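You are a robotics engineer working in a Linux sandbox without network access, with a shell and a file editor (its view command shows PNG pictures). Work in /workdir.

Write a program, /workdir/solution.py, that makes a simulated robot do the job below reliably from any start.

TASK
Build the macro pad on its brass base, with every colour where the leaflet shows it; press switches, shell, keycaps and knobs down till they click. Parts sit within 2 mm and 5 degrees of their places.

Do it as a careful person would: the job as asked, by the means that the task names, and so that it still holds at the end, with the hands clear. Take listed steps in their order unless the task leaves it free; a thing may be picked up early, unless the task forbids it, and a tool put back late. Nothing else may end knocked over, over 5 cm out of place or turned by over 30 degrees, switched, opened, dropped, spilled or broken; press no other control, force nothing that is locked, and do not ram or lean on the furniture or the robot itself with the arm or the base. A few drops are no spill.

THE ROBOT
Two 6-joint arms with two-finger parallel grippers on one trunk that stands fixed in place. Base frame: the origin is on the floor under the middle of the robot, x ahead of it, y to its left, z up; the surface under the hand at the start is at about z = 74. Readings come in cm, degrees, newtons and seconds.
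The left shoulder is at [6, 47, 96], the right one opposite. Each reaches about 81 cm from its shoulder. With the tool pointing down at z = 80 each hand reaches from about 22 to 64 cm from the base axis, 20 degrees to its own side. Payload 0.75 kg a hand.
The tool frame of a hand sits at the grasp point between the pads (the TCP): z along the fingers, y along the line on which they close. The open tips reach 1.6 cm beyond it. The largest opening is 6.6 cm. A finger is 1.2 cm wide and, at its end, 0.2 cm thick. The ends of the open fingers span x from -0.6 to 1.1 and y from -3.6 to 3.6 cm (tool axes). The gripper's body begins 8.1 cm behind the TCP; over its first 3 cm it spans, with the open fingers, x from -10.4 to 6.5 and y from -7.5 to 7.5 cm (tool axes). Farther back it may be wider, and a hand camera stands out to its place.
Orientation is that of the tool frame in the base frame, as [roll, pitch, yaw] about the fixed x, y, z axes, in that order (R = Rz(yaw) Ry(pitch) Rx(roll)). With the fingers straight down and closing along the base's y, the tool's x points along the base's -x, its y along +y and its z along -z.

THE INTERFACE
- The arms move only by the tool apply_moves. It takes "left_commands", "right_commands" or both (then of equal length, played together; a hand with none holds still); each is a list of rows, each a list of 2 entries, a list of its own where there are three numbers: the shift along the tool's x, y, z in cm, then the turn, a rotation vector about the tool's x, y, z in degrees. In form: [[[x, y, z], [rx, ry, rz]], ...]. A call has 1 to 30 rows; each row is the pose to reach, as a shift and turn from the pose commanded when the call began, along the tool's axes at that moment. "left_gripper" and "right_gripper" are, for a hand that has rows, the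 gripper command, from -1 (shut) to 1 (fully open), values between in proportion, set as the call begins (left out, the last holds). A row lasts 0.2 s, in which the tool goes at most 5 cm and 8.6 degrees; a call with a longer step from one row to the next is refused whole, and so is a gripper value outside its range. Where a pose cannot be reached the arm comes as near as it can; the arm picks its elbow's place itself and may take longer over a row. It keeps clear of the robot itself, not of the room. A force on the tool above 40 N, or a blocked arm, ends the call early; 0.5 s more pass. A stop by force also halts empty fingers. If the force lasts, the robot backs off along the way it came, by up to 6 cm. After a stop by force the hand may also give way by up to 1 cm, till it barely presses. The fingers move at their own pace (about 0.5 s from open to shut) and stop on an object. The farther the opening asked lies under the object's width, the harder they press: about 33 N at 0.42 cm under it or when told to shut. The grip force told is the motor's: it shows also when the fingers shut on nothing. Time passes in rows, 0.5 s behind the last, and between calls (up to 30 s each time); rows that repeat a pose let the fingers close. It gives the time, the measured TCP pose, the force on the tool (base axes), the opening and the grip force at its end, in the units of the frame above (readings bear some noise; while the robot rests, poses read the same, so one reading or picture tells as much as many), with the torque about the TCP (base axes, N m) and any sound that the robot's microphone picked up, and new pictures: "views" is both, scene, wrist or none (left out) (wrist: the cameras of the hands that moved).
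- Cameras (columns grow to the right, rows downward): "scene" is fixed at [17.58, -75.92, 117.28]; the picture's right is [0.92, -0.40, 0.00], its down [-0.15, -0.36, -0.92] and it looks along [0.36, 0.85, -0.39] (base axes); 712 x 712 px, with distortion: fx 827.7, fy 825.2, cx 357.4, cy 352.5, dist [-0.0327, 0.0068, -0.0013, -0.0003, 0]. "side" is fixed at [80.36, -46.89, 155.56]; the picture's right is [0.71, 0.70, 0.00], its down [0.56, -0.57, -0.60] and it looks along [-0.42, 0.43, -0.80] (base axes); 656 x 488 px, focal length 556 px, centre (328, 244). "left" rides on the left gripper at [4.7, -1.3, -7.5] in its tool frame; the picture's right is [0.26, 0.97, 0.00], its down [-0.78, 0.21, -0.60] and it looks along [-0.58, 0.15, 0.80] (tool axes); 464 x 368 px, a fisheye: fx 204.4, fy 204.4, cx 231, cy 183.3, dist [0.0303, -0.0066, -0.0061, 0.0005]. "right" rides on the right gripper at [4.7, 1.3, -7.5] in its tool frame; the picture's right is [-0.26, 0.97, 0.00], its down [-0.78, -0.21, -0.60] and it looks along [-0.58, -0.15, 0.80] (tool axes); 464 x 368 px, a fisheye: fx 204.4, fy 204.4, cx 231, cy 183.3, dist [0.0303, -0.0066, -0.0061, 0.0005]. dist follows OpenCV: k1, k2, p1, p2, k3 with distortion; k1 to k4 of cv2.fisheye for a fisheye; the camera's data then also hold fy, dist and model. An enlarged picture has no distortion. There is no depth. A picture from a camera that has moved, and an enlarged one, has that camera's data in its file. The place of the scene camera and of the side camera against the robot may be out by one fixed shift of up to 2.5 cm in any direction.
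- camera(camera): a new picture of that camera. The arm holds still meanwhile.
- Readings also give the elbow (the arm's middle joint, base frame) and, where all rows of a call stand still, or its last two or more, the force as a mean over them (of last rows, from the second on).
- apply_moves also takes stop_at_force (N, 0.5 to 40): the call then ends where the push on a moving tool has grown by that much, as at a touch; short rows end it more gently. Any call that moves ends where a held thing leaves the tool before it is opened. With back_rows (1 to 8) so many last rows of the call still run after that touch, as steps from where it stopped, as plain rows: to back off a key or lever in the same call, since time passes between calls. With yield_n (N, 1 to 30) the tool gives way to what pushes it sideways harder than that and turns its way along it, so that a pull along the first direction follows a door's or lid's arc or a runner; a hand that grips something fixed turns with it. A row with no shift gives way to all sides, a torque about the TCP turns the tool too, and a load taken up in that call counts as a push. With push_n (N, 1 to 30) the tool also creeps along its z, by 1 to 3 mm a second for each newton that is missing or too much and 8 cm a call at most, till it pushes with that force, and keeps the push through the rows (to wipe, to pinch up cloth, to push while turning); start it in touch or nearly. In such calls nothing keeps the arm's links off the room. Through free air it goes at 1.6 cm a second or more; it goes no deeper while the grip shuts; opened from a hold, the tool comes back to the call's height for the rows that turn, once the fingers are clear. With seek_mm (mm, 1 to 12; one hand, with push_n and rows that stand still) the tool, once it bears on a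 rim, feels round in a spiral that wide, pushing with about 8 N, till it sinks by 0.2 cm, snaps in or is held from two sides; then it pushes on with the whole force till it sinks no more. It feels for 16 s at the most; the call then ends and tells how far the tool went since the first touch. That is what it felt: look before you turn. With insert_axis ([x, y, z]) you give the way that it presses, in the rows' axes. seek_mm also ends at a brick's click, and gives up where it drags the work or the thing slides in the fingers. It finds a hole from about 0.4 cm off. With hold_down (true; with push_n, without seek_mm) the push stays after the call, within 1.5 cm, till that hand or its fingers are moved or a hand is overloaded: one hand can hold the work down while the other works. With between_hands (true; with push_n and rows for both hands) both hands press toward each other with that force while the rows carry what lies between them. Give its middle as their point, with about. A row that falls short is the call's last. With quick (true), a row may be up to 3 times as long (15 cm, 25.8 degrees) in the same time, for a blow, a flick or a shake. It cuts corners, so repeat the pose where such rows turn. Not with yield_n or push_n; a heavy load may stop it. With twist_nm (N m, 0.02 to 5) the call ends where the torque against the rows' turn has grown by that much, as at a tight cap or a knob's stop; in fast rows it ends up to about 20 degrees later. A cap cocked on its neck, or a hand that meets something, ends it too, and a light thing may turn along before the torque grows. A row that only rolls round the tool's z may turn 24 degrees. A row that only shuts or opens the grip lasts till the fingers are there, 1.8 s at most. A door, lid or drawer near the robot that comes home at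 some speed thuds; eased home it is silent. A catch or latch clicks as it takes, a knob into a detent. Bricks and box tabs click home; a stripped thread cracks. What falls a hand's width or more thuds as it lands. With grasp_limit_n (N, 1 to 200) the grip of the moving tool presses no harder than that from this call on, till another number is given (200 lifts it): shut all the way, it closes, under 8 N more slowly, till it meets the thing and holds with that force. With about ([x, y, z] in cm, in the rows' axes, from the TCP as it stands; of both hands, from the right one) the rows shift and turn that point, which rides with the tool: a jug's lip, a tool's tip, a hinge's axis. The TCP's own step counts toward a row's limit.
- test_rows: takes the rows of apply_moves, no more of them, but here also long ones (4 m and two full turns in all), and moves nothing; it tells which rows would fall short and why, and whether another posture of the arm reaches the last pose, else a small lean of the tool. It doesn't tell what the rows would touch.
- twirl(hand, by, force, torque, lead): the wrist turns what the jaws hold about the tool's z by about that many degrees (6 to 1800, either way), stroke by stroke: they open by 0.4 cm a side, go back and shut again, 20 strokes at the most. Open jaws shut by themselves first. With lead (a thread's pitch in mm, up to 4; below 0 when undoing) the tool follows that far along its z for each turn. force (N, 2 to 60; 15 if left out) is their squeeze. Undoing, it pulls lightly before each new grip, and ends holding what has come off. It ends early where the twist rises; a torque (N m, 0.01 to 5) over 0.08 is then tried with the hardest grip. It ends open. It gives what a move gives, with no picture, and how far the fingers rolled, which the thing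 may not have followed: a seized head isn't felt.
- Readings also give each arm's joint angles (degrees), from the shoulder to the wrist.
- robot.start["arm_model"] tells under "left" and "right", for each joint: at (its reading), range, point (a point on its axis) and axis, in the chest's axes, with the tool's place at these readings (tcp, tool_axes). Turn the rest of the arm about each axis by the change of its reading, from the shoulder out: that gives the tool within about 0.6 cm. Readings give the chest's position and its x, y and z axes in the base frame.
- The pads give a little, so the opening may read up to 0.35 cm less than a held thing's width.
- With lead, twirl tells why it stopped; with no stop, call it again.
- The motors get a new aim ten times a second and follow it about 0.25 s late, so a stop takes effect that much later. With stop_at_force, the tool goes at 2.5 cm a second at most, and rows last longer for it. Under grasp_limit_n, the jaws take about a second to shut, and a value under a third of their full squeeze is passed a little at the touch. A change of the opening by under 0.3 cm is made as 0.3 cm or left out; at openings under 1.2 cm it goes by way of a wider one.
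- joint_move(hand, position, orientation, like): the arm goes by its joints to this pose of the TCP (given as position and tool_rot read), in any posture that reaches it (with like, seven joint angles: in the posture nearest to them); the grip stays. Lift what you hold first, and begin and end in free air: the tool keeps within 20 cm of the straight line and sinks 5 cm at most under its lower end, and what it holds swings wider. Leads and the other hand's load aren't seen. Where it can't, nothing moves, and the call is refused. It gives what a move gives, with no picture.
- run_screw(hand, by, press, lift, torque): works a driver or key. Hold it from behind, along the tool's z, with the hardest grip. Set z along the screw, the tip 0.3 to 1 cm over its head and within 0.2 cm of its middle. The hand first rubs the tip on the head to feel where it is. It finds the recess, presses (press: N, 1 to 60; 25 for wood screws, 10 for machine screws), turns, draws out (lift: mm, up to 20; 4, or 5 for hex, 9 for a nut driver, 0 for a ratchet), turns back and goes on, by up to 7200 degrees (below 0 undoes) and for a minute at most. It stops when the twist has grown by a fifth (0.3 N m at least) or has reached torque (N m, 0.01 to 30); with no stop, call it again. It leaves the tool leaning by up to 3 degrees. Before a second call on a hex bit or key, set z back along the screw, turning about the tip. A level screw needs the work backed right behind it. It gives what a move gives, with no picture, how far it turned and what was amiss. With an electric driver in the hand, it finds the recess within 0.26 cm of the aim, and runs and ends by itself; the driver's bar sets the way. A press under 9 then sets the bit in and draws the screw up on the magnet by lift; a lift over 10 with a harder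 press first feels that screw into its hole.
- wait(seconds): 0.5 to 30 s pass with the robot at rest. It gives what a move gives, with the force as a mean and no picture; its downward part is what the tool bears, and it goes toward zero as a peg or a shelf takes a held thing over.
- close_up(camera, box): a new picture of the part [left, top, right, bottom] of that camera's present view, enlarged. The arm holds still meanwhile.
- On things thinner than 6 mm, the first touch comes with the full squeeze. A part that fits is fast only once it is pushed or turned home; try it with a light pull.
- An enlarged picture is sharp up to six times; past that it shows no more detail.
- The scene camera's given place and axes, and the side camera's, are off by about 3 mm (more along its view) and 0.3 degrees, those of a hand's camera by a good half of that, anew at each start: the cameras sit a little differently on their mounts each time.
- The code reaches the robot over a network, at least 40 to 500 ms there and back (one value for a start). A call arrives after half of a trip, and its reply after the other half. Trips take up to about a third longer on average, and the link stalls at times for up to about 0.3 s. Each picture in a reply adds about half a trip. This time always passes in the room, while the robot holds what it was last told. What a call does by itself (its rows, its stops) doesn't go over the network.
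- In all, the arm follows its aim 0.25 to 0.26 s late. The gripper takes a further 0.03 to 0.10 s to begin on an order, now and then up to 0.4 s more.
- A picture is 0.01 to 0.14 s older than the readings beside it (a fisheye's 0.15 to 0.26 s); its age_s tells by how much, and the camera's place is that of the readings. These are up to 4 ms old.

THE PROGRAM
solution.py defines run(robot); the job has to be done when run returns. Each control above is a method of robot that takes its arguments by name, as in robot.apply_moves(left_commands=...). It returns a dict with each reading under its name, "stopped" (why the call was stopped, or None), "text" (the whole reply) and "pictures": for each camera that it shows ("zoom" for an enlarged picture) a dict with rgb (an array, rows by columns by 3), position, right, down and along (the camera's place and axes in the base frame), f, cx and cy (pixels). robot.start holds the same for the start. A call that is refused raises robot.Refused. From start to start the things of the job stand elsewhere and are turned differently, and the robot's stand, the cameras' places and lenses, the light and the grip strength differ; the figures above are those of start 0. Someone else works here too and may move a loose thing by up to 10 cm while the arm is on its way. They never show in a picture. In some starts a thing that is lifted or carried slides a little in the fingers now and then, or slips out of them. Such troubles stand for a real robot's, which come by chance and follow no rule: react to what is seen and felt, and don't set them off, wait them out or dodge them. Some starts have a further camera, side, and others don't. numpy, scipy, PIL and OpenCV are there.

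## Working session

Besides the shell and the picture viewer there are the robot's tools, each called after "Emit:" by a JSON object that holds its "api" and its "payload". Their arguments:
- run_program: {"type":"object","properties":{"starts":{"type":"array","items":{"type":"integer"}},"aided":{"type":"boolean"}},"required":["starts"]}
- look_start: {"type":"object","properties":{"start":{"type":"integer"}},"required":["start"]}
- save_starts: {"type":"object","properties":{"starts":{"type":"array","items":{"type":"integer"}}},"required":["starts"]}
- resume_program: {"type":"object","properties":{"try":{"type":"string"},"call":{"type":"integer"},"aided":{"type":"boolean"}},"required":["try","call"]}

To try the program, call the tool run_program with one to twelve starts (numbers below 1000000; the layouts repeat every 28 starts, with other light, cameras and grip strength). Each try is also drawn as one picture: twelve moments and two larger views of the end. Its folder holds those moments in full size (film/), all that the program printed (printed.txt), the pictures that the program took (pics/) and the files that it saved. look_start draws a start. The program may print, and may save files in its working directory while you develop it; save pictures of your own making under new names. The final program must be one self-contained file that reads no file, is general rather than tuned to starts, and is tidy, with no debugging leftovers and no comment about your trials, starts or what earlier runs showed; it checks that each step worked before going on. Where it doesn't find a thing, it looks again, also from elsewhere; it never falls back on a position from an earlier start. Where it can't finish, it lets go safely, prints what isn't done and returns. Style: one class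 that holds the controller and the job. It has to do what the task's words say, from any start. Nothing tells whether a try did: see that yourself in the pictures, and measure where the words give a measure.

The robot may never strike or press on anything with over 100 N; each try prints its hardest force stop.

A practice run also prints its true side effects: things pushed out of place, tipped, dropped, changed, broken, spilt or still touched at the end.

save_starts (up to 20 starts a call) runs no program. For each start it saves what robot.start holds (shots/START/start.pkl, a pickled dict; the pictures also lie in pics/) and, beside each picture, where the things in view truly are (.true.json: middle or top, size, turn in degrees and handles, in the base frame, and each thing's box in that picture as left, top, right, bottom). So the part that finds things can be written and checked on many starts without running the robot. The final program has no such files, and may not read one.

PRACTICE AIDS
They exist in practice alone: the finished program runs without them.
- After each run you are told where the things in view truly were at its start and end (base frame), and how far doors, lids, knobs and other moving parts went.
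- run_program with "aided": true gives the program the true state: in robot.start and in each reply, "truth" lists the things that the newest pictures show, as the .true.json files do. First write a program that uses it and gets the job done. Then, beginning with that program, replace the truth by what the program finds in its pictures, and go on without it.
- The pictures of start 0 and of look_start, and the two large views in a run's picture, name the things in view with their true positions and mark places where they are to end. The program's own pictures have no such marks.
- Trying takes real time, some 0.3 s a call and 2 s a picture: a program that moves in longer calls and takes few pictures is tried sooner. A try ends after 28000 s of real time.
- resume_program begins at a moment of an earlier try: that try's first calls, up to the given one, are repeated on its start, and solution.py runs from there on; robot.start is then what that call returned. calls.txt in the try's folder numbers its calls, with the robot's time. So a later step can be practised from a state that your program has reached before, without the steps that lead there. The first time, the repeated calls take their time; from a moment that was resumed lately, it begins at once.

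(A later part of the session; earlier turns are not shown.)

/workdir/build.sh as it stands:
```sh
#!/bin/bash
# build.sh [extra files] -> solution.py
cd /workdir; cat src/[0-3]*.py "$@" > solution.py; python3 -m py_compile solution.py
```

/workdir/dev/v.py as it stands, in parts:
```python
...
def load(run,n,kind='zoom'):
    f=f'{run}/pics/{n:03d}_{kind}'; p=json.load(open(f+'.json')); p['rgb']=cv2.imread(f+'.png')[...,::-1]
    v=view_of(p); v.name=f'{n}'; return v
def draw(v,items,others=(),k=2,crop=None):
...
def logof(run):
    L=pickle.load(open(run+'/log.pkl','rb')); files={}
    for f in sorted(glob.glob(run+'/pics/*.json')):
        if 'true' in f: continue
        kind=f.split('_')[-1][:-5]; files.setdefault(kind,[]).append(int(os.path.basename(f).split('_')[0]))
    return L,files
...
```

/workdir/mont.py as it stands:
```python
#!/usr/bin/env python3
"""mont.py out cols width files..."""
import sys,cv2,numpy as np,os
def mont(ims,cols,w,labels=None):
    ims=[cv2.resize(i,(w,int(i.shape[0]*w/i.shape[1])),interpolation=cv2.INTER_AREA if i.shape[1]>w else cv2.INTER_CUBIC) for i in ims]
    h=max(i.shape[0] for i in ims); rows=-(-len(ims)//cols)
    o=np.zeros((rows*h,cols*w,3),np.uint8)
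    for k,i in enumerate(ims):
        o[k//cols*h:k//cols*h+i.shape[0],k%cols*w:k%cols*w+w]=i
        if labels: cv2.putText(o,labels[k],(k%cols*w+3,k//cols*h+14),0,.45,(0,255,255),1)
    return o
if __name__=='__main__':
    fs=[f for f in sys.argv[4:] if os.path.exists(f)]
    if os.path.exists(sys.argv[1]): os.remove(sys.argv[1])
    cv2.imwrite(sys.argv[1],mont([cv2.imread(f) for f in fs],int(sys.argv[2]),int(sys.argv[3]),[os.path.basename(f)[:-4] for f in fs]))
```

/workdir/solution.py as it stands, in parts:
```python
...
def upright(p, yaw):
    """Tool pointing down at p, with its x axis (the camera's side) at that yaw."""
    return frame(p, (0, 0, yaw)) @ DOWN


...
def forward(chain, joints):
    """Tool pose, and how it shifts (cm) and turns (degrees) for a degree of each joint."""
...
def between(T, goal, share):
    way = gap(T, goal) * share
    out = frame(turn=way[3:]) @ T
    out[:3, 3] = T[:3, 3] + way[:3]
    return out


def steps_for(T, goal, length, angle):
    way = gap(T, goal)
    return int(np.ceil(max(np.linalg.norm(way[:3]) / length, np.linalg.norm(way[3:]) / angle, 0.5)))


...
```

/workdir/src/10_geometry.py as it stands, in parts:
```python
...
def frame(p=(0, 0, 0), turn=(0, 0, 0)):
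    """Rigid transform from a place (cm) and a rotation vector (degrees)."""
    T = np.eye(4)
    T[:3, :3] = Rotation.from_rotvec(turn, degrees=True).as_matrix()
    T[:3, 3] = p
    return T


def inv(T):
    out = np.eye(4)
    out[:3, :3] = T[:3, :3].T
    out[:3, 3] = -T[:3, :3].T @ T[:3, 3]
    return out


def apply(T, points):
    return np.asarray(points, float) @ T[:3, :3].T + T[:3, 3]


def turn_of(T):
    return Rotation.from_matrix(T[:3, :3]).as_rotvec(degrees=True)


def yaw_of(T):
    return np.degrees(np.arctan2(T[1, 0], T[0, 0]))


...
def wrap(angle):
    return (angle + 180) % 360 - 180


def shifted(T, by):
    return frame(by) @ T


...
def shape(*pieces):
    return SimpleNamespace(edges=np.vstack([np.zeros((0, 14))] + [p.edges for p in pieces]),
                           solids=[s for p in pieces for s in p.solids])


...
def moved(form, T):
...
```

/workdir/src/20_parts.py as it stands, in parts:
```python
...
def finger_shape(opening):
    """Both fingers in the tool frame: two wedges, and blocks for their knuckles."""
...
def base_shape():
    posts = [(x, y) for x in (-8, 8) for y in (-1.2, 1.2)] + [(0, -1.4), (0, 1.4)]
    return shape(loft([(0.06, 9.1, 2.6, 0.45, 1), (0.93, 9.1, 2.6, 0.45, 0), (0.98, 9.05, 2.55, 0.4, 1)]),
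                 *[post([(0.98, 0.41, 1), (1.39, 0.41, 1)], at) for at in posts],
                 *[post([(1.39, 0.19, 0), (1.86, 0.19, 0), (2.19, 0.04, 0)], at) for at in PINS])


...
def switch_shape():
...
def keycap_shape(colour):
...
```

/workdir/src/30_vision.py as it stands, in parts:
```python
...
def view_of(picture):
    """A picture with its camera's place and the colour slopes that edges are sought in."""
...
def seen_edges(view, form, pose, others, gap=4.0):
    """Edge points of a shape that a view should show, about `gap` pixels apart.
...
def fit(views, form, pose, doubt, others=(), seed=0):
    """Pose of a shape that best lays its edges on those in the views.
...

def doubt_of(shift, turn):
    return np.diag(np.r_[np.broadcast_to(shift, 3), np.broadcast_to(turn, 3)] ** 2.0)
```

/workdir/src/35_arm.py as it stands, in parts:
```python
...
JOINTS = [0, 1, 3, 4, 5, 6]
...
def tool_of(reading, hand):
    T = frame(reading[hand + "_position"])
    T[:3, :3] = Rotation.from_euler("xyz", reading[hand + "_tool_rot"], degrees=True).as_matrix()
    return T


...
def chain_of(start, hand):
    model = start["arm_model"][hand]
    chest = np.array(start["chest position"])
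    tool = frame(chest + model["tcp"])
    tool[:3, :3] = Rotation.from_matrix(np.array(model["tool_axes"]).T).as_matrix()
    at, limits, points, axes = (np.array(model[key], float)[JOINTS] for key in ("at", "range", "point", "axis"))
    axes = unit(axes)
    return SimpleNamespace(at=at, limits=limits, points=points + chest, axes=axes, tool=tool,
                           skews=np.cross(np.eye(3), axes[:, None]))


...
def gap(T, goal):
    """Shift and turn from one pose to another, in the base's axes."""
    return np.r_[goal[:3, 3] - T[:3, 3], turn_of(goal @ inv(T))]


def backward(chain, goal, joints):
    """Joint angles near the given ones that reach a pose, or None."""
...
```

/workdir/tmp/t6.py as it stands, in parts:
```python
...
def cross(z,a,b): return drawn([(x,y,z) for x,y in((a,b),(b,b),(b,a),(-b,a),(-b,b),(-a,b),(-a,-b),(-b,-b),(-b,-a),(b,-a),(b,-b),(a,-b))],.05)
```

```bash
cd /workdir && cat > tmp/a4.py <<'EOF'
exec(open('dev/v.py').read())
L=pickle.load(open('runs/013_start10/log.pkl','rb')); h='right'; ch=chain_of(L[0][2],h); Q=[];A=[];R=[];F=[]
for name,k,r,st in L:
    if name!='apply_moves' or h+'_commands' not in k: continue
    Q.append(st[h][1]); A.append(backward(ch,st[h][0],st[h][1])); R.append(np.array(r[h+'_joint angles'])[JOINTS]); F.append(r[h+'_ft_force']+r[h+'_wrist_torque']+[r['t']])
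Q=np.array(Q);A=np.array(A);R=np.array(R);F=np.array(F)
j=[1,2,4]
for i in list(range(36*7+9,36*7+27))+list(range(36*10+9,36*10+27)):
    print(i%9,'dA',(A[i]-A[i-1])[j],'dQ',(Q[i]-Q[i-1])[j],'lag',(A[i]-Q[i])[j],F[i,:6],round(F[i,6]-F[i-1,6],1))
EOF
python3 tmp/a4.py
```

```text
0 dA [-1.86 -1.17  3.65] dQ [-1.87 -1.44  4.12] lag [-0.17  0.08 -0.22] [ 0.3   1.8   1.2  -0.05  0.03  0.03] 2.0
1 dA [-0.24  0.54 -0.77] dQ [ 0.05  0.58 -0.77] lag [-0.46  0.04 -0.22] [ 1.    1.4   0.9  -0.07  0.05 -0.02] 0.8
2 dA [ 0.28  0.09 -0.42] dQ [ 0.06  0.21 -0.63] lag [-0.24 -0.08 -0.01] [ 0.    0.1   1.4  -0.09  0.03  0.03] 0.8
3 dA [ 0.19 -0.   -0.13] dQ [ 0.11  0.09 -0.15] lag [-0.17 -0.18  0.01] [ 1.3   1.5   1.3  -0.07  0.    0.04] 0.8
4 dA [ 0.19 -0.02 -0.13] dQ [ 0.32  0.07 -0.16] lag [-0.29 -0.26  0.04] [ 0.4  -0.8   1.1  -0.11  0.02 -0.01] 0.8
5 dA [ 0.3   0.04 -0.36] dQ [ 0.37 -0.06 -0.18] lag [-0.37 -0.17 -0.14] [-0.6  -1.2   0.4  -0.13  0.01  0.  ] 0.8
6 dA [ 0.27  0.08 -0.41] dQ [ 0.11  0.16 -0.41] lag [-0.21 -0.25 -0.14] [-0.6  -0.8   1.7  -0.11  0.02 -0.02] 0.8
7 dA [ 0.2   0.01 -0.24] dQ [ 0.32 -0.09 -0.09] lag [-0.34 -0.15 -0.29] [-0.1  -1.    0.   -0.09  0.03  0.01] 0.8
8 dA [ 0.22  0.08 -0.36] dQ [ 0.36 -0.05 -0.22] lag [-0.47 -0.02 -0.43] [ 0.   -0.9   0.9  -0.1   0.01 -0.01] 0.8
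0 dA [-1.41 -0.81  2.83] dQ [-1.71 -0.74  2.37] lag [-0.17 -0.09  0.04] [ 0.4   1.6   1.8  -0.09  0.04 -0.02] 2.0
1 dA [-0.14  0.32 -0.89] dQ [ 0.13  0.11 -0.61] lag [-0.45  0.12 -0.25] [ 0.3   2.    2.   -0.07  0.06  0.01] 0.8
2 dA [ 0.13  0.14 -0.23] dQ [ 0.05  0.01 -0.02] lag [-0.36  0.25 -0.46] [-0.3   0.1   0.5  -0.01  0.03  0.02] 0.8
3 dA [ 0.05  0.11 -0.13] dQ [ 0.05  0.13 -0.18] lag [-0.36  0.22 -0.42] [ 0.7   0.4   2.   -0.13  0.03  0.01] 0.7
4 dA [ 0.1   0.09 -0.17] dQ [ 0.1   0.06 -0.17] lag [-0.36  0.25 -0.42] [ 0.4   1.5   1.5  -0.1   0.08 -0.01] 0.8
5 dA [ 0.12  0.09 -0.18] dQ [ 0.08  0.18 -0.39] lag [-0.32  0.17 -0.21] [ 0.1   2.    1.8  -0.11  0.04  0.  ] 0.8
6 dA [ 0.15  0.06 -0.15] dQ [ 0.07  0.17 -0.24] lag [-0.24  0.06 -0.12] [ 0.5   0.8   1.2  -0.11  0.02  0.03] 0.8
7 dA [ 0.17  0.02 -0.12] dQ [ 0.15  0.   -0.15] lag [-0.22  0.08 -0.09] [ 0.4   0.8   0.7  -0.1   0.02  0.  ] 0.8
8 dA [ 0.16  0.03 -0.12] dQ [ 0.03  0.31 -0.25] lag [-0.1  -0.19  0.03] [ 0.7   1.5   1.3  -0.09  0.04  0.  ] 0.8
0 dA [-0.81 -1.2   2.65] dQ [-0.91 -1.23  2.59] lag [-0.47  0.45 -0.56] [ 0.1   1.7   0.4  -0.08  0.08 -0.02] 2.0
1 dA [-0.37  0.67 -0.99] dQ [ 0.02  0.8  -1.09] lag [-0.86  0.32 -0.46] [ 0.6   0.9   1.3  -0.05  0.05 -0.01] 0.8
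2 dA [ 0.26  0.13 -0.49] dQ [ 0.05  0.22 -0.55] lag [-0.64  0.23 -0.41] [ 0.5   2.3   1.4  -0.1   0.08  0.  ] 0.9
3 dA [ 0.14  0.01 -0.16] dQ [-0.1   0.18 -0.4 ] lag [-0.41  0.06 -0.17] [ 1.2   0.7   2.4  -0.06  0.08  0.  ] 0.8
4 dA [ 0.07 -0.08  0.1 ] dQ [0.02 0.02 0.01] lag [-0.37 -0.04 -0.08] [ 0.3   1.5   1.   -0.05  0.04  0.01] 0.8
5 dA [ 0.09 -0.08  0.05] dQ [ 0.03 -0.02  0.07] lag [-0.31 -0.09 -0.1 ] [-0.4  -1.3   1.3  -0.04 -0.01 -0.02] 0.7
6 dA [ 0.08 -0.07  0.03] dQ [ 0.06  0.03 -0.09] lag [-0.3  -0.19  0.02] [ 0.3   0.    0.9  -0.08  0.01  0.02] 0.8
7 dA [ 0.11 -0.06 -0.01] dQ [ 0.08 -0.03  0.08] lag [-0.27 -0.22 -0.07] [-1.5  -0.8   1.1  -0.08  0.02 -0.01] 0.8
8 dA [ 0.1  -0.04 -0.05] dQ [ 0.16  0.07 -0.09] lag [-0.34 -0.33 -0.03] [-0.8  -1.8   1.   -0.05  0.    0.  ] 0.8
0 dA [-0.47 -0.5   1.53] dQ [-0.19 -1.53  2.08] lag [-0.62  0.71 -0.58] [ 0.7   1.2   1.1  -0.11  0.05 -0.03] 2.0
1 dA [ 0.01 -0.23 -0.38] dQ [-0.09  0.45 -0.76] lag [-0.52  0.03 -0.2 ] [ 0.6   0.6   1.3  -0.11  0.09 -0.02] 0.8
2 dA [ 0.07  0.11 -0.2 ] dQ [ 0.01  0.04 -0.23] lag [-0.46  0.1  -0.18] [ 0.9   1.7   0.9  -0.09  0.04  0.  ] 0.8
3 dA [ 0.01  0.07 -0.05] dQ [ 0.09 -0.08  0.08] lag [-0.54  0.25 -0.31] [ 0.5  -0.3   1.9  -0.07  0.09  0.  ] 0.8
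4 dA [ 0.   0.1 -0.1] dQ [-0.01  0.05 -0.05] lag [-0.53  0.3  -0.37] [ 1.4   0.4   1.6  -0.04  0.05  0.01] 0.8
5 dA [-0.    0.08 -0.08] dQ [-0.04  0.32 -0.27] lag [-0.49  0.06 -0.17] [ 1.4   1.7   1.5  -0.1   0.06 -0.01] 0.8
6 dA [ 0.1   0.02 -0.12] dQ [ 0.06 -0.07  0.01] lag [-0.45  0.15 -0.3 ] [ 1.3   1.6   0.5  -0.11  0.05  0.  ] 0.8
7 dA [ 0.03  0.02 -0.05] dQ [-0.02  0.25 -0.23] lag [-0.4  -0.08 -0.12] [ 1.1   1.2   1.3  -0.08  0.06  0.02] 0.8
8 dA [ 0.11 -0.02 -0.09] dQ [ 0.02  0.05 -0.07] lag [-0.31 -0.14 -0.15] [ 0.    0.1   0.1  -0.08  0.13  0.03] 0.8
```

```bash
cd /workdir && cat > tmp/a5.py <<'EOF'
exec(open('dev/v.py').read())
run='runs/011_start10'; L,files=logof(run); ch=chain_of(L[0][2],'right')
def P(x,y,z,yaw=-90): return frame([x,y,z],[0,0,yaw])
B=P(49,-5,74); tray=P(51.2,-31.5,74,-91)
items=[base_shape()]+[moved(keycap_shape(c),inv(B)@tray@frame([x,0,.4])) for c,x in zip(['blue','red','green','grey','yellow'],np.arange(-2,3)*4.4)]+[moved(switch_shape(),inv(B)@tray@frame([x,5,1.2])) for x in np.arange(-2,3)*4.2]
scene=shape(*items); base=base_shape()
ids={k:iter([n for n in v if n>0]) for k,v in files.items()}; r=None; out=[]; ims=[]
for name,k,rr,st in L:
    if 'left_position' in rr: r=rr
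    if name in('camera','close_up'):
        kind='right' if name=='camera' else 'zoom'; v=load(run,next(ids[kind]),kind); T=tool_of(r,'right')
        o=[(finger_shape(r['right_gripper_width']-.4),T)]
        # doubt: rotation about the tool
        A=inv(B)@T; Ad=np.zeros((6,6)); R=A[:3,:3]; Ad[:3,:3]=R; Ad[3:,3:]=R; Ad[:3,3:]=np.radians(np.cross(np.eye(3),A[:3,3]))@R
        D=Ad@doubt_of(.6,2.5)@Ad.T
        f=scene if kind=='right' else base
        res=max((fit([v],f,B,D,o,seed=s) for s in range(4)),key=lambda x:x.score)
        Tt=B@inv(res.pose)@T
        out.append((kind,st['right'][1],T,Tt,res.score)); print(kind,st['right'][1].round(0),gap(T,Tt),round(res.score,2),res.count)
        if kind=='right': ims.append(draw(v,[(f,res.pose)],o,k=1))
pickle.dump(out,open('tmp/cal.pkl','wb')); cv2.imwrite('tmp/a.png',mont(ims[:12],4,380))
EOF
python3 tmp/a5.py
```

```text
right [46. 32. 79. -0. 70. 46.] [-0.03 -0.12  0.42  1.43  2.4  -0.95] 0.6 190
right [ 44.  43.  67.  -0.  70. -46.] [ 0.04 -0.13  0.47  1.69  3.91 -1.02] 0.62 254
right [ 44.  46.  69.  -0.  65. -45.] [ 0.04 -0.07  0.68  1.1   4.83 -1.6 ] 0.56 269
right [ 55.  42.  69.  -0.  70. -35.] [-0.14  0.01  0.43  0.96  3.13 -1.31] 0.66 162
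right [55. 42. 69. -1. 70. 10.] [-0.27 -0.22  0.16  1.61  1.79 -0.87] 0.53 247
right [55. 42. 69. -1. 69. 55.] [-0.43 -0.07 -0.3   0.97  0.09 -1.23] 0.65 166
right [52. 37. 66.  0. 77. 82.] [ 0.03 -0.47  0.3   1.79  2.42 -0.35] 0.51 349
right [ 61.  41.  79.  -0.  61. -29.] [-0.61  0.21  1.47  1.45  4.67 -0.61] 0.66 87
right [61. 41. 79. -0. 60. 61.] [-0.   -0.11  0.42  0.86  2.67 -1.56] 0.64 170
right [ 34.  32.  82.  -0.  66. -56.] [-0.37 -0.16  0.27  2.43  1.23 -1.03] 0.59 410
right [ 25.  20.  90.   1.  70. -65.] [-0.32 -0.12  0.2   2.87  1.49 -0.71] 0.52 434
right [ 40.  42.  72.   0.  66. -20.] [-0.07 -0.1   0.25  1.94  2.23 -1.32] 0.55 414
right [ 40.  42.  73.   0.  66. -81.] [-0.14 -0.24  0.31  1.87  2.2  -0.82] 0.66 195
zoom [ 43.  42.  73.   0.  65. -37.] [-0.05 -0.12  0.07  2.15  2.33 -1.09] 0.65 530
zoom [ 43.  42.  73.   0.  65. -37.] [-0.07 -0.13  0.09  2.07  2.4  -1.14] 0.65 527
zoom [ 43.  42.  73.   0.  66. -38.] [-0.06 -0.1   0.06  2.08  2.43 -1.12] 0.64 529
zoom [ 43.  42.  73.   0.  65. -37.] [-0.06 -0.13  0.08  2.04  2.38 -1.11] 0.65 535
zoom [ 43.  42.  72.  -0.  66. -37.] [-0.09 -0.14  0.06  2.07  2.34 -1.1 ] 0.65 535
zoom [ 43.  42.  72.  -0.  65. -37.] [-0.06 -0.13  0.06  2.06  2.37 -1.11] 0.66 540
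zoom [ 43.  42.  73.  -0.  65. -37.] [-0.05 -0.11  0.09  2.1   2.32 -1.11] 0.65 529
zoom [ 42.  42.  73.   0.  65. -38.] [-0.06 -0.14  0.07  2.1   2.29 -1.08] 0.66 535
zoom [ 43.  41.  73.   0.  65. -37.] [-0.1  -0.11  0.06  2.06  2.37 -1.14] 0.64 519
zoom [ 43.  42.  73.  -0.  65. -37.] [-0.08 -0.13  0.04  2.12  2.27 -1.11] 0.65 535
zoom [ 42.  42.  73.  -0.  65. -37.] [-0.09 -0.16  0.02  2.03  2.43 -1.15] 0.65 526
zoom [ 43.  41.  74.  -0.  65. -38.] [-0.07 -0.11  0.03  2.13  2.34 -1.12] 0.64 519
```

View /workdir/tmp/a.png

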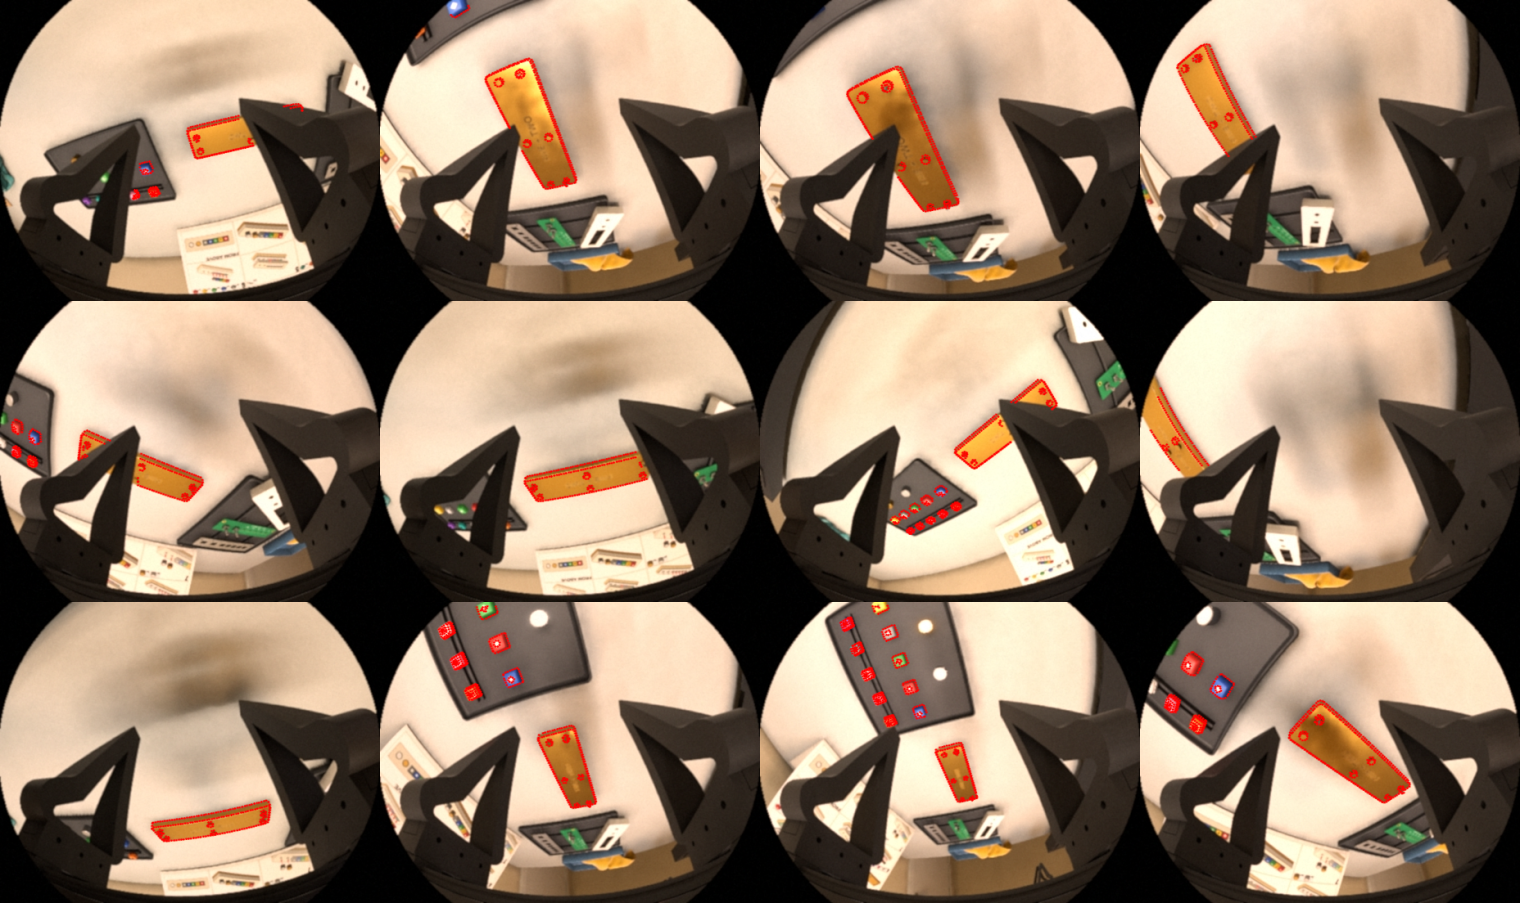

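```bash
cd /workdir
cat >> src/10_geometry.py <<'EOF'
def doubt_of(shift, turn):
    """Covariance of a pose that may be off by about these amounts (cm, degrees) along and about its own axes."""
    return np.diag(np.r_[np.broadcast_to(shift, 3), np.broadcast_to(turn, 3)] ** 2.0)


def carried(doubt, T):
    """The doubt that a pose inherits from a frame that it holds at T."""
    lever = np.zeros((6, 6))
    lever[:3, :3] = lever[3:, 3:] = T[:3, :3]
    lever[:3, 3:] = np.radians(np.cross(np.eye(3), T[:3, 3])) @ T[:3, :3]
    return lever @ doubt @ lever.T


EOF
python3 - <<'EOF'
s=open('/workdir/src/30_vision.py').read()
s=s[:s.index('def doubt_of')]
open('/workdir/src/30_vision.py','w').write(s)
import numpy as np
from scipy.spatial.transform import Rotation as R
t=np.array([1.,2,3]); w=np.array([.1,.2,-.3]); print(np.cross(np.eye(3),t)@w, np.cross(t,w))
a=np.array([[1.,2,3]]); print(np.cross(np.eye(3),a[:,None])[0]@w, np.cross(a[0],w))
EOF
cat > src/40_builder.py <<'EOF'
# ---------------------------------------------------------------- the job

TABLE = 74.0
TIP = np.array([0.385, 0.0, 1.52])          # middle of the fingertips in the tool frame
OPEN = 6.6
REACH = 56.0                                # farthest that a hand works from its shoulder, pointing down
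TRAVEL = TABLE + 11.0

# A joint comes to rest this far (degrees) behind its command: the middle and half the width of its friction band.
LAG = np.array([-0.06, -1.15, -0.3, 0.0, 0.0, 0.0])
BAND = np.array([0.11, 1.25, 0.3, 0.15, 0.27, 0.2])
STIFFNESS = np.array([4.3, 4.3, 4.3, 2.1, 2.1, 2.1])        # N m per degree


class Trouble(Exception):
    """A step didn't go as it should."""


class PadBuilder:
    def __init__(self, robot):
        self.robot = robot
        self.left, self.right = self.hands = [self.new_hand(name) for name in ("left", "right")]
        self.read(robot.start)
        self.things = {}

    # ------------------------------------------------------------ readings and frames

    def new_hand(self, name):
        start = self.robot.start
        tool, eye = tool_of(start, name), view_of(start["pictures"][name])
        return SimpleNamespace(name=name, side=1 if name == "left" else -1, chain=chain_of(start, name),
                               command=tool, lag=LAG.copy(), way=np.zeros(6), eye=eye, lens=inv(tool) @ eye.T,
                               mount=inv(tool) @ eye.T, skew=np.zeros(3), rise=0.0, held=None, grip=None)

    def read(self, reply):
        for hand in self.hands:
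            hand.tool = tool_of(reply, hand.name)
            joints = np.array(reply[hand.name + "_joint angles"])[JOINTS]
            exact = backward(hand.chain, hand.tool, joints)
            hand.joints = joints if exact is None else exact
            hand.opening = reply[hand.name + "_gripper_width"]
            hand.force = np.array(reply[hand.name + "_ft_force"])

    def call(self, control, **arguments):
        reply = getattr(self.robot, control)(**arguments)
        if "left_position" in reply:
            self.read(reply)
        return reply

    @staticmethod
    def bearing(hand, p):
        out = p - hand.chain.points[1]
        return frame(turn=(0, 0, np.degrees(np.arctan2(out[1], out[0]))))

    def corrected(self, hand, T, sign=1):
        """Where the tool truly is when it reads T; with sign -1, what it reads when it truly is at T."""
        out = frame(turn=apply(self.bearing(hand, T[:3, 3]), sign * hand.skew)) @ T
        out[:3, 3] = T[:3, 3] + (0, 0, sign * hand.rise)
        return out

    def where(self, hand):
        return self.corrected(hand, hand.tool)

    def posture(self, hand, goal):
        """Joint angles that put the tool truly at a pose, or None if it is out of reach."""
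        goal = self.corrected(hand, goal, -1)
        waist = yaw_of(self.bearing(hand, goal[:3, 3]))
        joints = backward(hand.chain, goal, np.array([waist, 30, 80, 0, 70, wrap(waist + 180 - yaw_of(goal))]))
        if joints is None or (joints < hand.chain.limits[:, 0] + 2).any() or (joints > hand.chain.limits[:, 1] - 2).any():
            return None
        return joints

    # ------------------------------------------------------------ moving

    def send(self, hand, aims, opening=None, **options):
        """Leads the commanded pose through a list of joint angles."""
        path, last = [], hand.command
        for aim in aims:
            T = forward(hand.chain, np.clip(aim, *(hand.chain.limits + (0.3, -0.3)).T))[0]
            n = steps_for(last, T, 4.8, 8.3)
            path += [between(last, T, (i + 1) / n) for i in range(n)]
            last = T
        if opening is not None:
            options[hand.name + "_gripper"] = float(np.clip(2 * opening / OPEN - 1, -1, 1))
        while path:
            rows, path = [inv(hand.command) @ T for T in path[:30]], path[30:]
            options[hand.name + "_commands"] = [[T[:3, 3].tolist(), turn_of(T).tolist()] for T in rows]
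            reply = self.call("apply_moves", **options)
            hand.command = hand.command @ rows[-1]
            if reply["stopped"]:
                hand.command = hand.tool
                raise Trouble(reply["stopped"])
        return reply

    def aim(self, hand):
        aim = backward(hand.chain, hand.command, hand.joints)
        return hand.joints + hand.lag if aim is None else aim

    def follow(self, hand, path, learn=0.3, **options):
        """Runs through joint angles, commanding each joint ahead by its friction."""
        aims, last = [], hand.joints
        for joints in path:
            step = joints - last
            hand.way = np.clip(hand.way + step / 0.05, -1, 1)
            aims.append(joints + hand.lag + hand.way * BAND)
            last = joints
        reply = self.send(hand, aims, **options)
        hand.lag += learn * np.clip(path[-1] - hand.joints, -0.6, 0.6)
        return reply

    def line(self, hand, goal, step=2.0, **options):
        """Moves the tool straight to a pose, `step` cm at a time."""
        start, goal = hand.tool, self.corrected(hand, goal, -1)
        n, path = steps_for(start, goal, step, 3 * step), [hand.joints]
        for i in range(n):
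            path.append(backward(hand.chain, between(start, goal, (i + 1) / n), path[-1]))
            if path[-1] is None:
                raise Trouble("a place is out of reach")
        return self.follow(hand, path[1:], **options)

    def swing(self, hand, goal, pace=1.0, **options):
        """Moves the tool to a pose by its joints, starting and ending gently."""
        joints = self.posture(hand, goal)
        if joints is None:
            raise Trouble("a place is out of reach")
        n = int(np.ceil(np.max(np.abs(joints - hand.joints) / (2.5, 2.5, 4, 5, 5, 5)) / pace)) + 1
        shares = (1 - np.cos(np.pi * np.arange(1, n + 1) / n)) / 2
        return self.follow(hand, [hand.joints + s * (joints - hand.joints) for s in shares], learn=0.15, **options)

    def lift(self, hand, z=TRAVEL, **options):
        here = self.where(hand)
        if here[2, 3] < z - 1:
            self.line(hand, shifted(here, (0, 0, z - here[2, 3])), **options)

    def travel(self, hand, goal, **options):
        """Goes to a pose over the top of everything."""
        self.lift(hand)
        self.swing(hand, shifted(goal, (0, 0, max(TRAVEL - goal[2, 3], 0))), **options)
        if goal[2, 3] < TRAVEL:
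            self.line(hand, goal, 1.5)

    def jump(self, hand, goal):
        """Goes to a pose in free air by the robot's own joint move, which also sets the commanded pose anew."""
        joints = np.insert(self.posture(hand, goal), 2, 0)
        hand.command = self.corrected(hand, goal, -1)
        angles = Rotation.from_matrix(hand.command[:3, :3]).as_euler("xyz", degrees=True)
        self.call("joint_move", hand=hand.name, position=hand.command[:3, 3].tolist(), orientation=angles.tolist(),
                  like=joints.tolist())

    def fingers(self, hand, opening, **options):
        return self.send(hand, [self.aim(hand)] * 3, opening=opening, **options)

    def settle(self, hand, goal, within=0.08, tries=5):
        """Nudges the tool till it rests at a pose."""
        for _ in range(tries):
            miss = gap(self.where(hand), goal)
            if np.hypot(*miss[:2]) < within and abs(miss[2]) < 1.5 * within and np.abs(miss[3:]).max() < 0.6:
                break
            self.line(hand, goal, 0.3)

    # ------------------------------------------------------------ looking

    def picture(self, hand, box=None):
        """A view from a hand's camera, whole or enlarged, set at the camera's true place."""
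        if box is None:
            view = view_of(self.call("camera", camera=hand.name)["pictures"][hand.name])
        else:
            view = view_of(self.call("close_up", camera=hand.name, box=[float(b) for b in box])["pictures"]["zoom"])
        view.tool = self.corrected(hand, view.T @ inv(hand.lens))
        view.T = view.tool @ hand.mount
        return view

    def in_the_way(self, hand, tool):
        """The hand's own fingers and what they hold."""
        return [(finger_shape(max(hand.opening - 0.1, 0)), tool)] + ([(hand.held.form, tool @ hand.grip)] if hand.held else [])

    def close_ups(self, hand, form, pose, others, margin=0.8, most=3):
        """Enlarged views that together show what the camera can see of a shape."""
        eye = hand.eye
        eye.T = self.where(hand) @ hand.mount
        pixels = seen_edges(eye, form, pose, others, 1.0).pixels
        if len(pixels) < 8:
            return []
        spare = margin * eye.f[0] / np.linalg.norm(pose[:3, 3] - eye.T[:3, 3])
        along = pixels[:, np.argmax(np.ptp(pixels, axis=0))]
        count = int(min(most, np.ceil(np.ptp(along) / 130)))
        share = np.minimum((along - along.min()) / np.ptp(along) * count, count - 1).astype(int)
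        size, views = np.array(eye.rgb.shape[1::-1]), []
        for k in np.unique(share):
            low, high = pixels[share == k].min(0), pixels[share == k].max(0)
            half = np.clip((high - low).max() / 2 + spare, 39, 110)
            middle = np.clip((low + high) / 2, half, size - half)
            views.append(self.picture(hand, np.r_[middle - half, middle + half]))
        return views

    def measure(self, hand, form, pose, doubt, margin=0.8, most=3, tries=2):
        """Fits a shape that lies about at a pose to new pictures."""
        others = self.in_the_way(hand, self.where(hand))
        views = self.close_ups(hand, form, pose, others, margin, most)
        found = max((fit(views, form, pose, doubt, others, seed) for seed in range(tries)), key=lambda f: f.score)
        found.views = views
        return found

    def measure_held(self, hand, doubt):
        """Finds how the held part sits in the fingers."""
        tool = self.where(hand)
        others = self.in_the_way(hand, tool)[:1]
        views = self.close_ups(hand, hand.held.form, tool @ hand.grip, others, 0.4, 2)
        for view in views:
            view.T = tool @ hand.mount
        found = max((fit(views, hand.held.form, tool @ hand.grip, doubt, others, seed) for seed in range(2)),
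                    key=lambda f: f.score)
        found.views, found.grip = views, inv(tool) @ found.pose
        return found

    def find_fingers(self, hand):
        """Learns how the camera sits on the hand from the outline of the fingers."""
        view = self.picture(hand, (140, 90, 324, 274))
        found = fit([view], finger_shape(hand.opening), view.tool, doubt_of(0.2, 0.2))
        if found.score > 0.35:
            hand.mount = inv(found.pose) @ view.T
        return found

    def level(self, hand, found, z):
        """Learns the hand's true tilt and height from a thing that is known to lie flat at z."""
        tool = self.where(hand)
        turn = np.degrees(np.cross(found.pose[:3, 2], (0, 0, 1)))
        hand.skew += apply(inv(self.bearing(hand, tool[:3, 3])), turn)
        pose = self.where(hand) @ inv(tool) @ found.pose
        hand.rise += z - pose[2, 3]
        return frame((*pose[:2, 3], z), (0, 0, yaw_of(pose)))
EOF
cat > dev/hook.py <<'EOF'


import pickle, time
np.set_printoptions(precision=2,suppress=True,linewidth=220)
def draw(v,items,others=(),k=1):
    im=cv2.resize(v.rgb[...,::-1],None,fx=k,fy=k,interpolation=cv2.INTER_CUBIC)
    for i,(form,pose) in enumerate(items):
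        s=seen_edges(v,form,pose,list(others)+[it for j,it in enumerate(items) if j!=i],4.0)
        for p in s.pixels: cv2.circle(im,tuple(np.round(((p+.5)*k-.5)*16).astype(int)),14,[(0,0,255),(255,0,255),(255,255,0)][i%3],-1,cv2.LINE_AA,4)
    return im
def p6(T): return np.r_[T[:3,3],turn_of(T@frame(turn=(0,0,-yaw_of(T))))[:2],yaw_of(T)]
class Dev(PadBuilder):
    def __init__(s,robot):
        s.n=0; s.truth={}; s.shots=0; s.t=0
        super().__init__(robot); s.note(robot.start)
    def note(s,r):
        for t in r.get('truth') or []: s.truth[t['name']]=t
        s.t=r.get('t',s.t)
    def call(s,control,**k):
        r=super().call(control,**k); s.n+=1; s.note(r)
        for line in r['text'].split('\n'):
            if any(w in line for w in ('sound','heard','click','thud')): print('   SOUND',s.n,line[:200])
        return r
    def true(s,word):
        for k,t in s.truth.items():
            if all(w in k for w in word.split()): return frame((*t['centre'][:2],t['foot_top_z'][0]),(0,0,t['yaw']))
    def tr(s,word):
        for k,t in s.truth.items():
            if all(w in k for w in word.split()): return (t['centre'],t['foot_top_z'],t['yaw'],t['tilt'])
    def show(s,tag,views,items,others=()):
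        for v in views:
            s.shots+=1; cv2.imwrite(f'v{s.shots:03d}_{tag}.jpg',draw(v,items,others),[cv2.IMWRITE_JPEG_QUALITY,92])
    def measure(s,hand,form,pose,doubt,*a,**k):
        f=super().measure(hand,form,pose,doubt,*a,**k); s.show('m',f.views,[(form,f.pose)],s.in_the_way(hand,s.where(hand)))
        print(f'  [{s.n}] v{s.shots} see',p6(f.pose),'d',gap(pose,f.pose),f'{f.score:.2f} {f.count}'); return f
    def measure_held(s,hand,doubt):
        f=super().measure_held(hand,doubt); s.show('h',f.views,[(hand.held.form,f.pose)],s.in_the_way(hand,s.where(hand))[:1])
        print(f'  [{s.n}] v{s.shots} held',f.grip[:3,3],'d',gap(hand.grip,f.grip),f'{f.score:.2f} {f.count}'); return f
EOF
cat > tmp/e4.py <<'EOF'
def tipped(p,yaw):
    T=upright(p,yaw); return T@frame(-TIP)
def run(robot):
    b=Dev(robot); L,R=b.hands
    b.jump(L,upright((32,30,90),90)); b.jump(R,upright((30,-25,90),-90))
    for h in b.hands:
        b.fingers(h,3.); m=h.mount; f=b.find_fingers(h); print(h.name,gap(m,h.mount),f.score,h.opening); b.fingers(h,6.6)
    base=base_shape(); B=b.true('base')
    for h,poses in ((L,[((44,12,88),180),((47,10,82),90),((49,15,80),90)]),):
        for p,yaw in poses:
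            T=upright(p,yaw); b.travel(h,T)
            f=b.measure(h,base,B,doubt_of(.5,1)+carried(doubt_of(.3,2.5),inv(B)@T),2,tries=3); B=b.level(h,f,TABLE); print(h.skew,h.rise,p6(B))
    G=tipped((*B[:2,3],74.25),yaw_of(B)+180)
    b.line(L,shifted(G,(0,0,2)),1); b.settle(L,shifted(G,(0,0,1.5)),.15); b.line(L,G,.5); print(gap(G,b.where(L)),L.force)
    b.fingers(L,0); print('grip',L.opening,L.force)
    W=tipped((30,-3,74.35),90)
    for k in range(1,5):
        b.line(L,between(G,W,k/4),1.,learn=0); print(gap(between(G,W,k/4),b.where(L)),L.force,L.opening)
    b.follow(L,[L.joints],learn=0); b.fingers(L,6.6); b.lift(L,80)
    B=frame((30,-3,74),(0,0,-90))
    f=b.measure(L,base,B,doubt_of((1,1,.3),(1,1,4)),2,tries=3); B=b.level(L,f,TABLE); print(L.skew,L.rise,p6(B),b.tr('base'))
    # stiffness
    b.travel(L,tipped((38,10,75),90),opening=0)
    b.line(L,tipped((38,10,73.85),90),.2,learn=0); print('touch',apply(b.where(L),TIP),L.force,L.joints)
    a=b.aim(L); J=forward(L.chain,L.joints)[1]; tau=J[:3].T@(0,0,-1)/100/np.radians(1); print(tau); u=b.bearing(L,L.tool[:3,3])[:3,:3]
    for k3 in (4.3,2.1,3):
        for F in (10,20,30,0):
            b.send(L,[a+F*tau/(4.3,4.3,k3,2,2,2)]*3); print(k3,F,L.force@u,p6(L.tool),L.joints[[1,2,4]])
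    b.lift(L); print(b.n)
EOF
./build.sh src/40_builder.py dev/hook.py tmp/e4.py
```

```text
[-1.2  0.6  0. ] [-1.2  0.6  0. ]
[-1.2  0.6  0. ] [-1.2  0.6  0. ]
```

Emit:
{"api": "run_program", "payload": {"starts": [7], "aided": true}}

```text
start 7: the program crashed; ended at 0 s after 0 calls; force stops 0; side effects: none; picture: runs/014_start7/film.png
truly, at the start (base frame, cm): green pad board middle [55.6, 41.6, 76.4], turned -86.0 degrees; silver pad plate middle [63.1, 36.5, 75.4], turned -90.0 degrees; cream pad shell middle [46.5, 30.8, 76.0], turned 97.0 degrees; teal pad switch middle [55.5, -22.4, 75.8], turned -94.0 degrees; orange pad switch middle [56.3, -9.9, 75.8], turned -94.0 degrees; purple pad switch middle [55.2, -26.6, 75.8], turned -94.0 degrees; pink pad switch middle [56.0, -14.1, 75.8], turned -94.0 degrees; white pad switch middle [55.8, -18.2, 75.8], turned -94.0 degrees; red pad keycap middle [51.1, -13.5, 75.0], turned -94.0 degrees; yellow pad keycap middle [50.2, -26.7, 75.0], turned -94.0 degrees; green pad keycap middle [50.8, -17.9, 75.0], turned -94.0 degrees; blue pad keycap middle [51.3, -9.1, 75.0], turned -94.0 degrees; grey pad keycap middle [50.5, -22.3, 75.0], turned -94.0 degrees; gold pad knob middle [45.6, -21.1, 75.1], turned -94.0 degrees; silver pad knob middle [46.0, -14.1, 75.1], turned -94.0 degrees; brass pad base middle [49.0, 10.0, 75.1], turned -90.0 degrees
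truly, at the end (base frame, cm): green pad board middle [55.6, 41.6, 76.4], turned -86.0 degrees; silver pad plate middle [63.1, 36.5, 75.4], turned -90.0 degrees; cream pad shell middle [46.5, 30.8, 76.0], turned 97.0 degrees; teal pad switch middle [55.5, -22.4, 75.8], turned -94.0 degrees; orange pad switch middle [56.3, -9.9, 75.8], turned -94.0 degrees; purple pad switch middle [55.2, -26.6, 75.8], turned -94.0 degrees; pink pad switch middle [56.0, -14.1, 75.8], turned -94.0 degrees; white pad switch middle [55.8, -18.2, 75.8], turned -94.0 degrees; red pad keycap middle [51.1, -13.5, 75.0], turned -94.0 degrees; yellow pad keycap middle [50.2, -26.7, 75.0], turned -94.0 degrees; green pad keycap middle [50.8, -17.9, 75.0], turned -94.0 degrees; blue pad keycap middle [51.3, -9.1, 75.0], turned -94.0 degrees; grey pad keycap middle [50.5, -22.3, 75.0], turned -94.0 degrees; gold pad knob middle [45.6, -21.1, 75.1], turned -94.0 degrees; silver pad knob middle [46.0, -14.1, 75.1], turned -94.0 degrees; brass pad base middle [49.0, 10.0, 75.1], turned -90.0 degrees
Traceback (most recent call last):
  File "solution.py", line 797, in run
    b.jump(L,upright((32,30,90),90)); b.jump(R,upright((30,-25,90),-90))
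    ~~~~~~^^^^^^^^^^^^^^^^^^^^^^^^^^
  File "solution.py", line 667, in jump
    joints = np.insert(self.posture(hand, goal), 2, 0)
IndexError: index 2 is out of bounds for axis 0 with size 1
```

```bash
cd /workdir && python3 - <<'EOF'
s=open('src/40_builder.py').read()
s=s.replace("""        joints = backward(hand.chain, goal, np.array([waist, 30, 80, 0, 70, wrap(waist + 180 - yaw_of(goal))]))
""","""        spin = wrap(waist + 180 - yaw_of(goal))
        joints = backward(hand.chain, goal, np.array([-hand.side * waist, 30, 80, 0, 70, -hand.side * spin]))
""")
open('src/40_builder.py','w').write(s)
import pickle,numpy as np
print(pickle.load(open('shots/7/start.pkl','rb'))['arm_model']['left']['axis'])
EOF
./build.sh src/40_builder.py dev/hook.py tmp/e4.py
cat > last.sh <<'EOF'
#!/bin/bash
# last.sh [tail n] : prints of the newest run
d=$(ls -d /workdir/runs/* | tail -1); tail -n ${1:-60} $d/printed.txt | cut -c1-230
EOF
cat > vv.sh <<'EOF'
#!/bin/bash
# vv.sh cols width n1 n2 ... : montage of overlay pictures of the newest run (or $RUN)
d=${RUN:-$(ls -d /workdir/runs/* | tail -1)}; c=$1; w=$2; shift 2; fs=""
for n in "$@"; do fs="$fs $(ls $d/v$(printf %03d $n)_*.jpg 2>/dev/null)"; done
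python3 /workdir/mont.py /workdir/tmp/a.png $c $w $fs
EOF
chmod +x last.sh vv.sh
```

```text
[[0.0, 0.0, -1.0], [0.8041, 0.5944, 0.0], [0.0, 0.0, 0.0], [0.8041, 0.5944, 0.0], [-0.5942, 0.8037, 0.0312], [0.8041, 0.5945, -0.0008], [0.0093, -0.0113, 0.9999]]
```

Emit:
{"api": "run_program", "payload": {"starts": [7], "aided": true}}

```text
start 7: the program ran to its end; ended at 82 s after 50 calls; force stops 0; side effects: none; picture: runs/015_start7/film.png
truly, at the start (base frame, cm): green pad board middle [55.6, 41.6, 76.4], turned -86.0 degrees; silver pad plate middle [63.1, 36.5, 75.4], turned -90.0 degrees; cream pad shell middle [46.5, 30.8, 76.0], turned 97.0 degrees; teal pad switch middle [55.5, -22.4, 75.8], turned -94.0 degrees; orange pad switch middle [56.3, -9.9, 75.8], turned -94.0 degrees; purple pad switch middle [55.2, -26.6, 75.8], turned -94.0 degrees; pink pad switch middle [56.0, -14.1, 75.8], turned -94.0 degrees; white pad switch middle [55.8, -18.2, 75.8], turned -94.0 degrees; red pad keycap middle [51.1, -13.5, 75.0], turned -94.0 degrees; yellow pad keycap middle [50.2, -26.7, 75.0], turned -94.0 degrees; green pad keycap middle [50.8, -17.9, 75.0], turned -94.0 degrees; blue pad keycap middle [51.3, -9.1, 75.0], turned -94.0 degrees; grey pad keycap middle [50.5, -22.3, 75.0], turned -94.0 degrees; gold pad knob middle [45.6, -21.1, 75.1], turned -94.0 degrees; silver pad knob middle [46.0, -14.1, 75.1], turned -94.0 degrees; brass pad base middle [49.0, 10.0, 75.1], turned -90.0 degrees
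truly, at the end (base frame, cm): green pad board middle [55.6, 41.6, 76.4], turned -86.0 degrees; silver pad plate middle [63.1, 36.5, 75.4], turned -90.0 degrees; cream pad shell middle [46.5, 30.8, 76.0], turned 97.0 degrees; teal pad switch middle [55.5, -22.4, 75.8], turned -94.0 degrees; orange pad switch middle [56.3, -9.9, 75.8], turned -94.0 degrees; purple pad switch middle [55.2, -26.6, 75.8], turned -94.0 degrees; pink pad switch middle [56.0, -14.1, 75.8], turned -94.0 degrees; white pad switch middle [55.8, -18.2, 75.8], turned -94.0 degrees; red pad keycap middle [51.1, -13.5, 75.0], turned -94.0 degrees; yellow pad keycap middle [50.2, -26.7, 75.0], turned -94.0 degrees; green pad keycap middle [50.8, -17.9, 75.0], turned -94.0 degrees; blue pad keycap middle [51.3, -9.1, 75.0], turned -94.0 degrees; grey pad keycap middle [50.5, -22.3, 75.0], turned -94.0 degrees; gold pad knob middle [45.6, -21.1, 75.1], turned -94.0 degrees; silver pad knob middle [46.0, -14.1, 75.1], turned -94.0 degrees; brass pad base middle [30.8, -2.5, 75.1], turned -92.0 degrees
0323259025869 3.0
right [-0.01 -0.06 -0.06 -0.2   0.4  -0.28] 0.806624320348936 3.0
  [11] v2 see [ 48.5   10.4   74.78   1.11   4.09 -88.58] d [-0.5   0.4   0.78  1.16  4.08  1.46] 0.63 1037
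[ 1.95 -3.76  0.  ] -1.1701447321072607 [ 49.4   10.16  74.     0.     0.   -88.54]
  [15] v4 see [ 49.53  10.48  73.23   0.49  -2.64 -88.7 ] d [ 0.13  0.32 -0.77  0.49 -2.64 -0.18] 0.70 1139
[-0.18 -2.13  0.  ] -0.28571122692467554 [ 49.13  10.41  74.     0.     0.   -88.76]
  [20] v6 see [ 49.23  10.26  73.93  -0.16  -0.74 -88.77] d [ 0.09 -0.15 -0.07 -0.16 -0.74 -0.02] 0.67 1021
[-0.49 -1.44  0.  ] -0.19667479539681665 [ 49.15  10.28  74.     0.     0.   -88.78]
[ 0.06 -0.11  0.09 -0.13 -0.14  0.09] [ 1.9 -1.1  1.3]
grip 5.19 [-1.3  2.1  7.9]
[ 0.87  0.72 -0.01  0.33 -0.53  0.29] [10.2 -3.3 -2. ] 5.19
[ 0.76  0.51 -0.02  0.27 -0.58  0.6 ] [ 5.7 -0.9  2.1] 5.19
[ 1.31  0.89  0.03  0.33 -0.65  0.5 ] [ 2.  10.4  6.3] 5.19
[ 1.05  0.75  0.01  0.39 -0.71  0.1 ] [2.7 9.6 3.4] 5.19
  [33] v8 see [ 31.07  -2.07  74.15  -0.16   0.43 -90.29] d [ 1.07  0.93  0.15 -0.16  0.43 -0.29] 0.67 1113
[-0.04 -1.49  0.  ] -0.34570385250191293 [ 31.11  -2.05  74.     0.     0.   -90.28] ([30.8, -2.5, 75.1], [74.0, 76.2], -92.0, 0)
touch [38.01  9.98 73.85] [-3.2  3.5  1.1] [ 49.41  44.6   81.07   0.09  55.62 -40.87]
[ 0.    0.49  0.24 -0.   -0.    0.  ]
4.3 10 [-3.19 -0.96 13.  ] [  38.03    9.59   75.67   -0.61 -179.09   89.8 ] [44.74 80.92 55.72]
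4.3 20 [-0.17 -1.43 27.  ] [  38.04    9.6    75.67   -0.61 -179.09   89.8 ] [44.73 80.92 55.71]
4.3 30 [ 2.28 -0.11 36.9 ] [  38.05    9.61   75.67   -0.61 -179.19   89.8 ] [44.7  81.   55.61]
4.3 0 [-3.09 -0.38  0.2 ] [  38.      9.56   75.67   -0.3  -178.99   89.9 ] [44.78 80.83 55.82]
2.1 10 [ 3.94  0.45 15.9 ] [  38.02    9.6    75.67   -0.3  -179.09   89.9 ] [44.76 80.88 55.81]
2.1 20 [11.68  0.27 24.8 ] [  38.01    9.62   75.68   -0.31 -179.5    89.9 ] [44.39 81.6  54.9 ]
2.1 30 [17.57  0.23 35.3 ] [  38.01    9.64   75.68   -0.31 -179.7    89.9 ] [44.2  81.97 54.43]
2.1 0 [-4.07  0.32  1.3 ] [  38.04    9.53   75.8    -0.3  -179.09   89.9 ] [44.71 80.66 56.07]
3 10 [ 1.79 -0.22 13.4 ] [  38.06    9.54   75.66   -0.3  -179.09   89.9 ] [44.84 80.73 55.8 ]
3 20 [ 7.49  0.3  23.6 ] [  38.06    9.55   75.66   -0.3  -179.19   89.9 ] [44.75 80.92 55.57]
3 30 [11.21 -0.9  36.1 ] [  38.07    9.56   75.67   -0.62 -179.39   89.8 ] [44.62 81.16 55.25]
3 0 [-3.35  0.24  1.3 ] [  37.96    9.64   75.67   -0.61 -179.09   89.8 ] [44.6  81.19 55.58]
50
```

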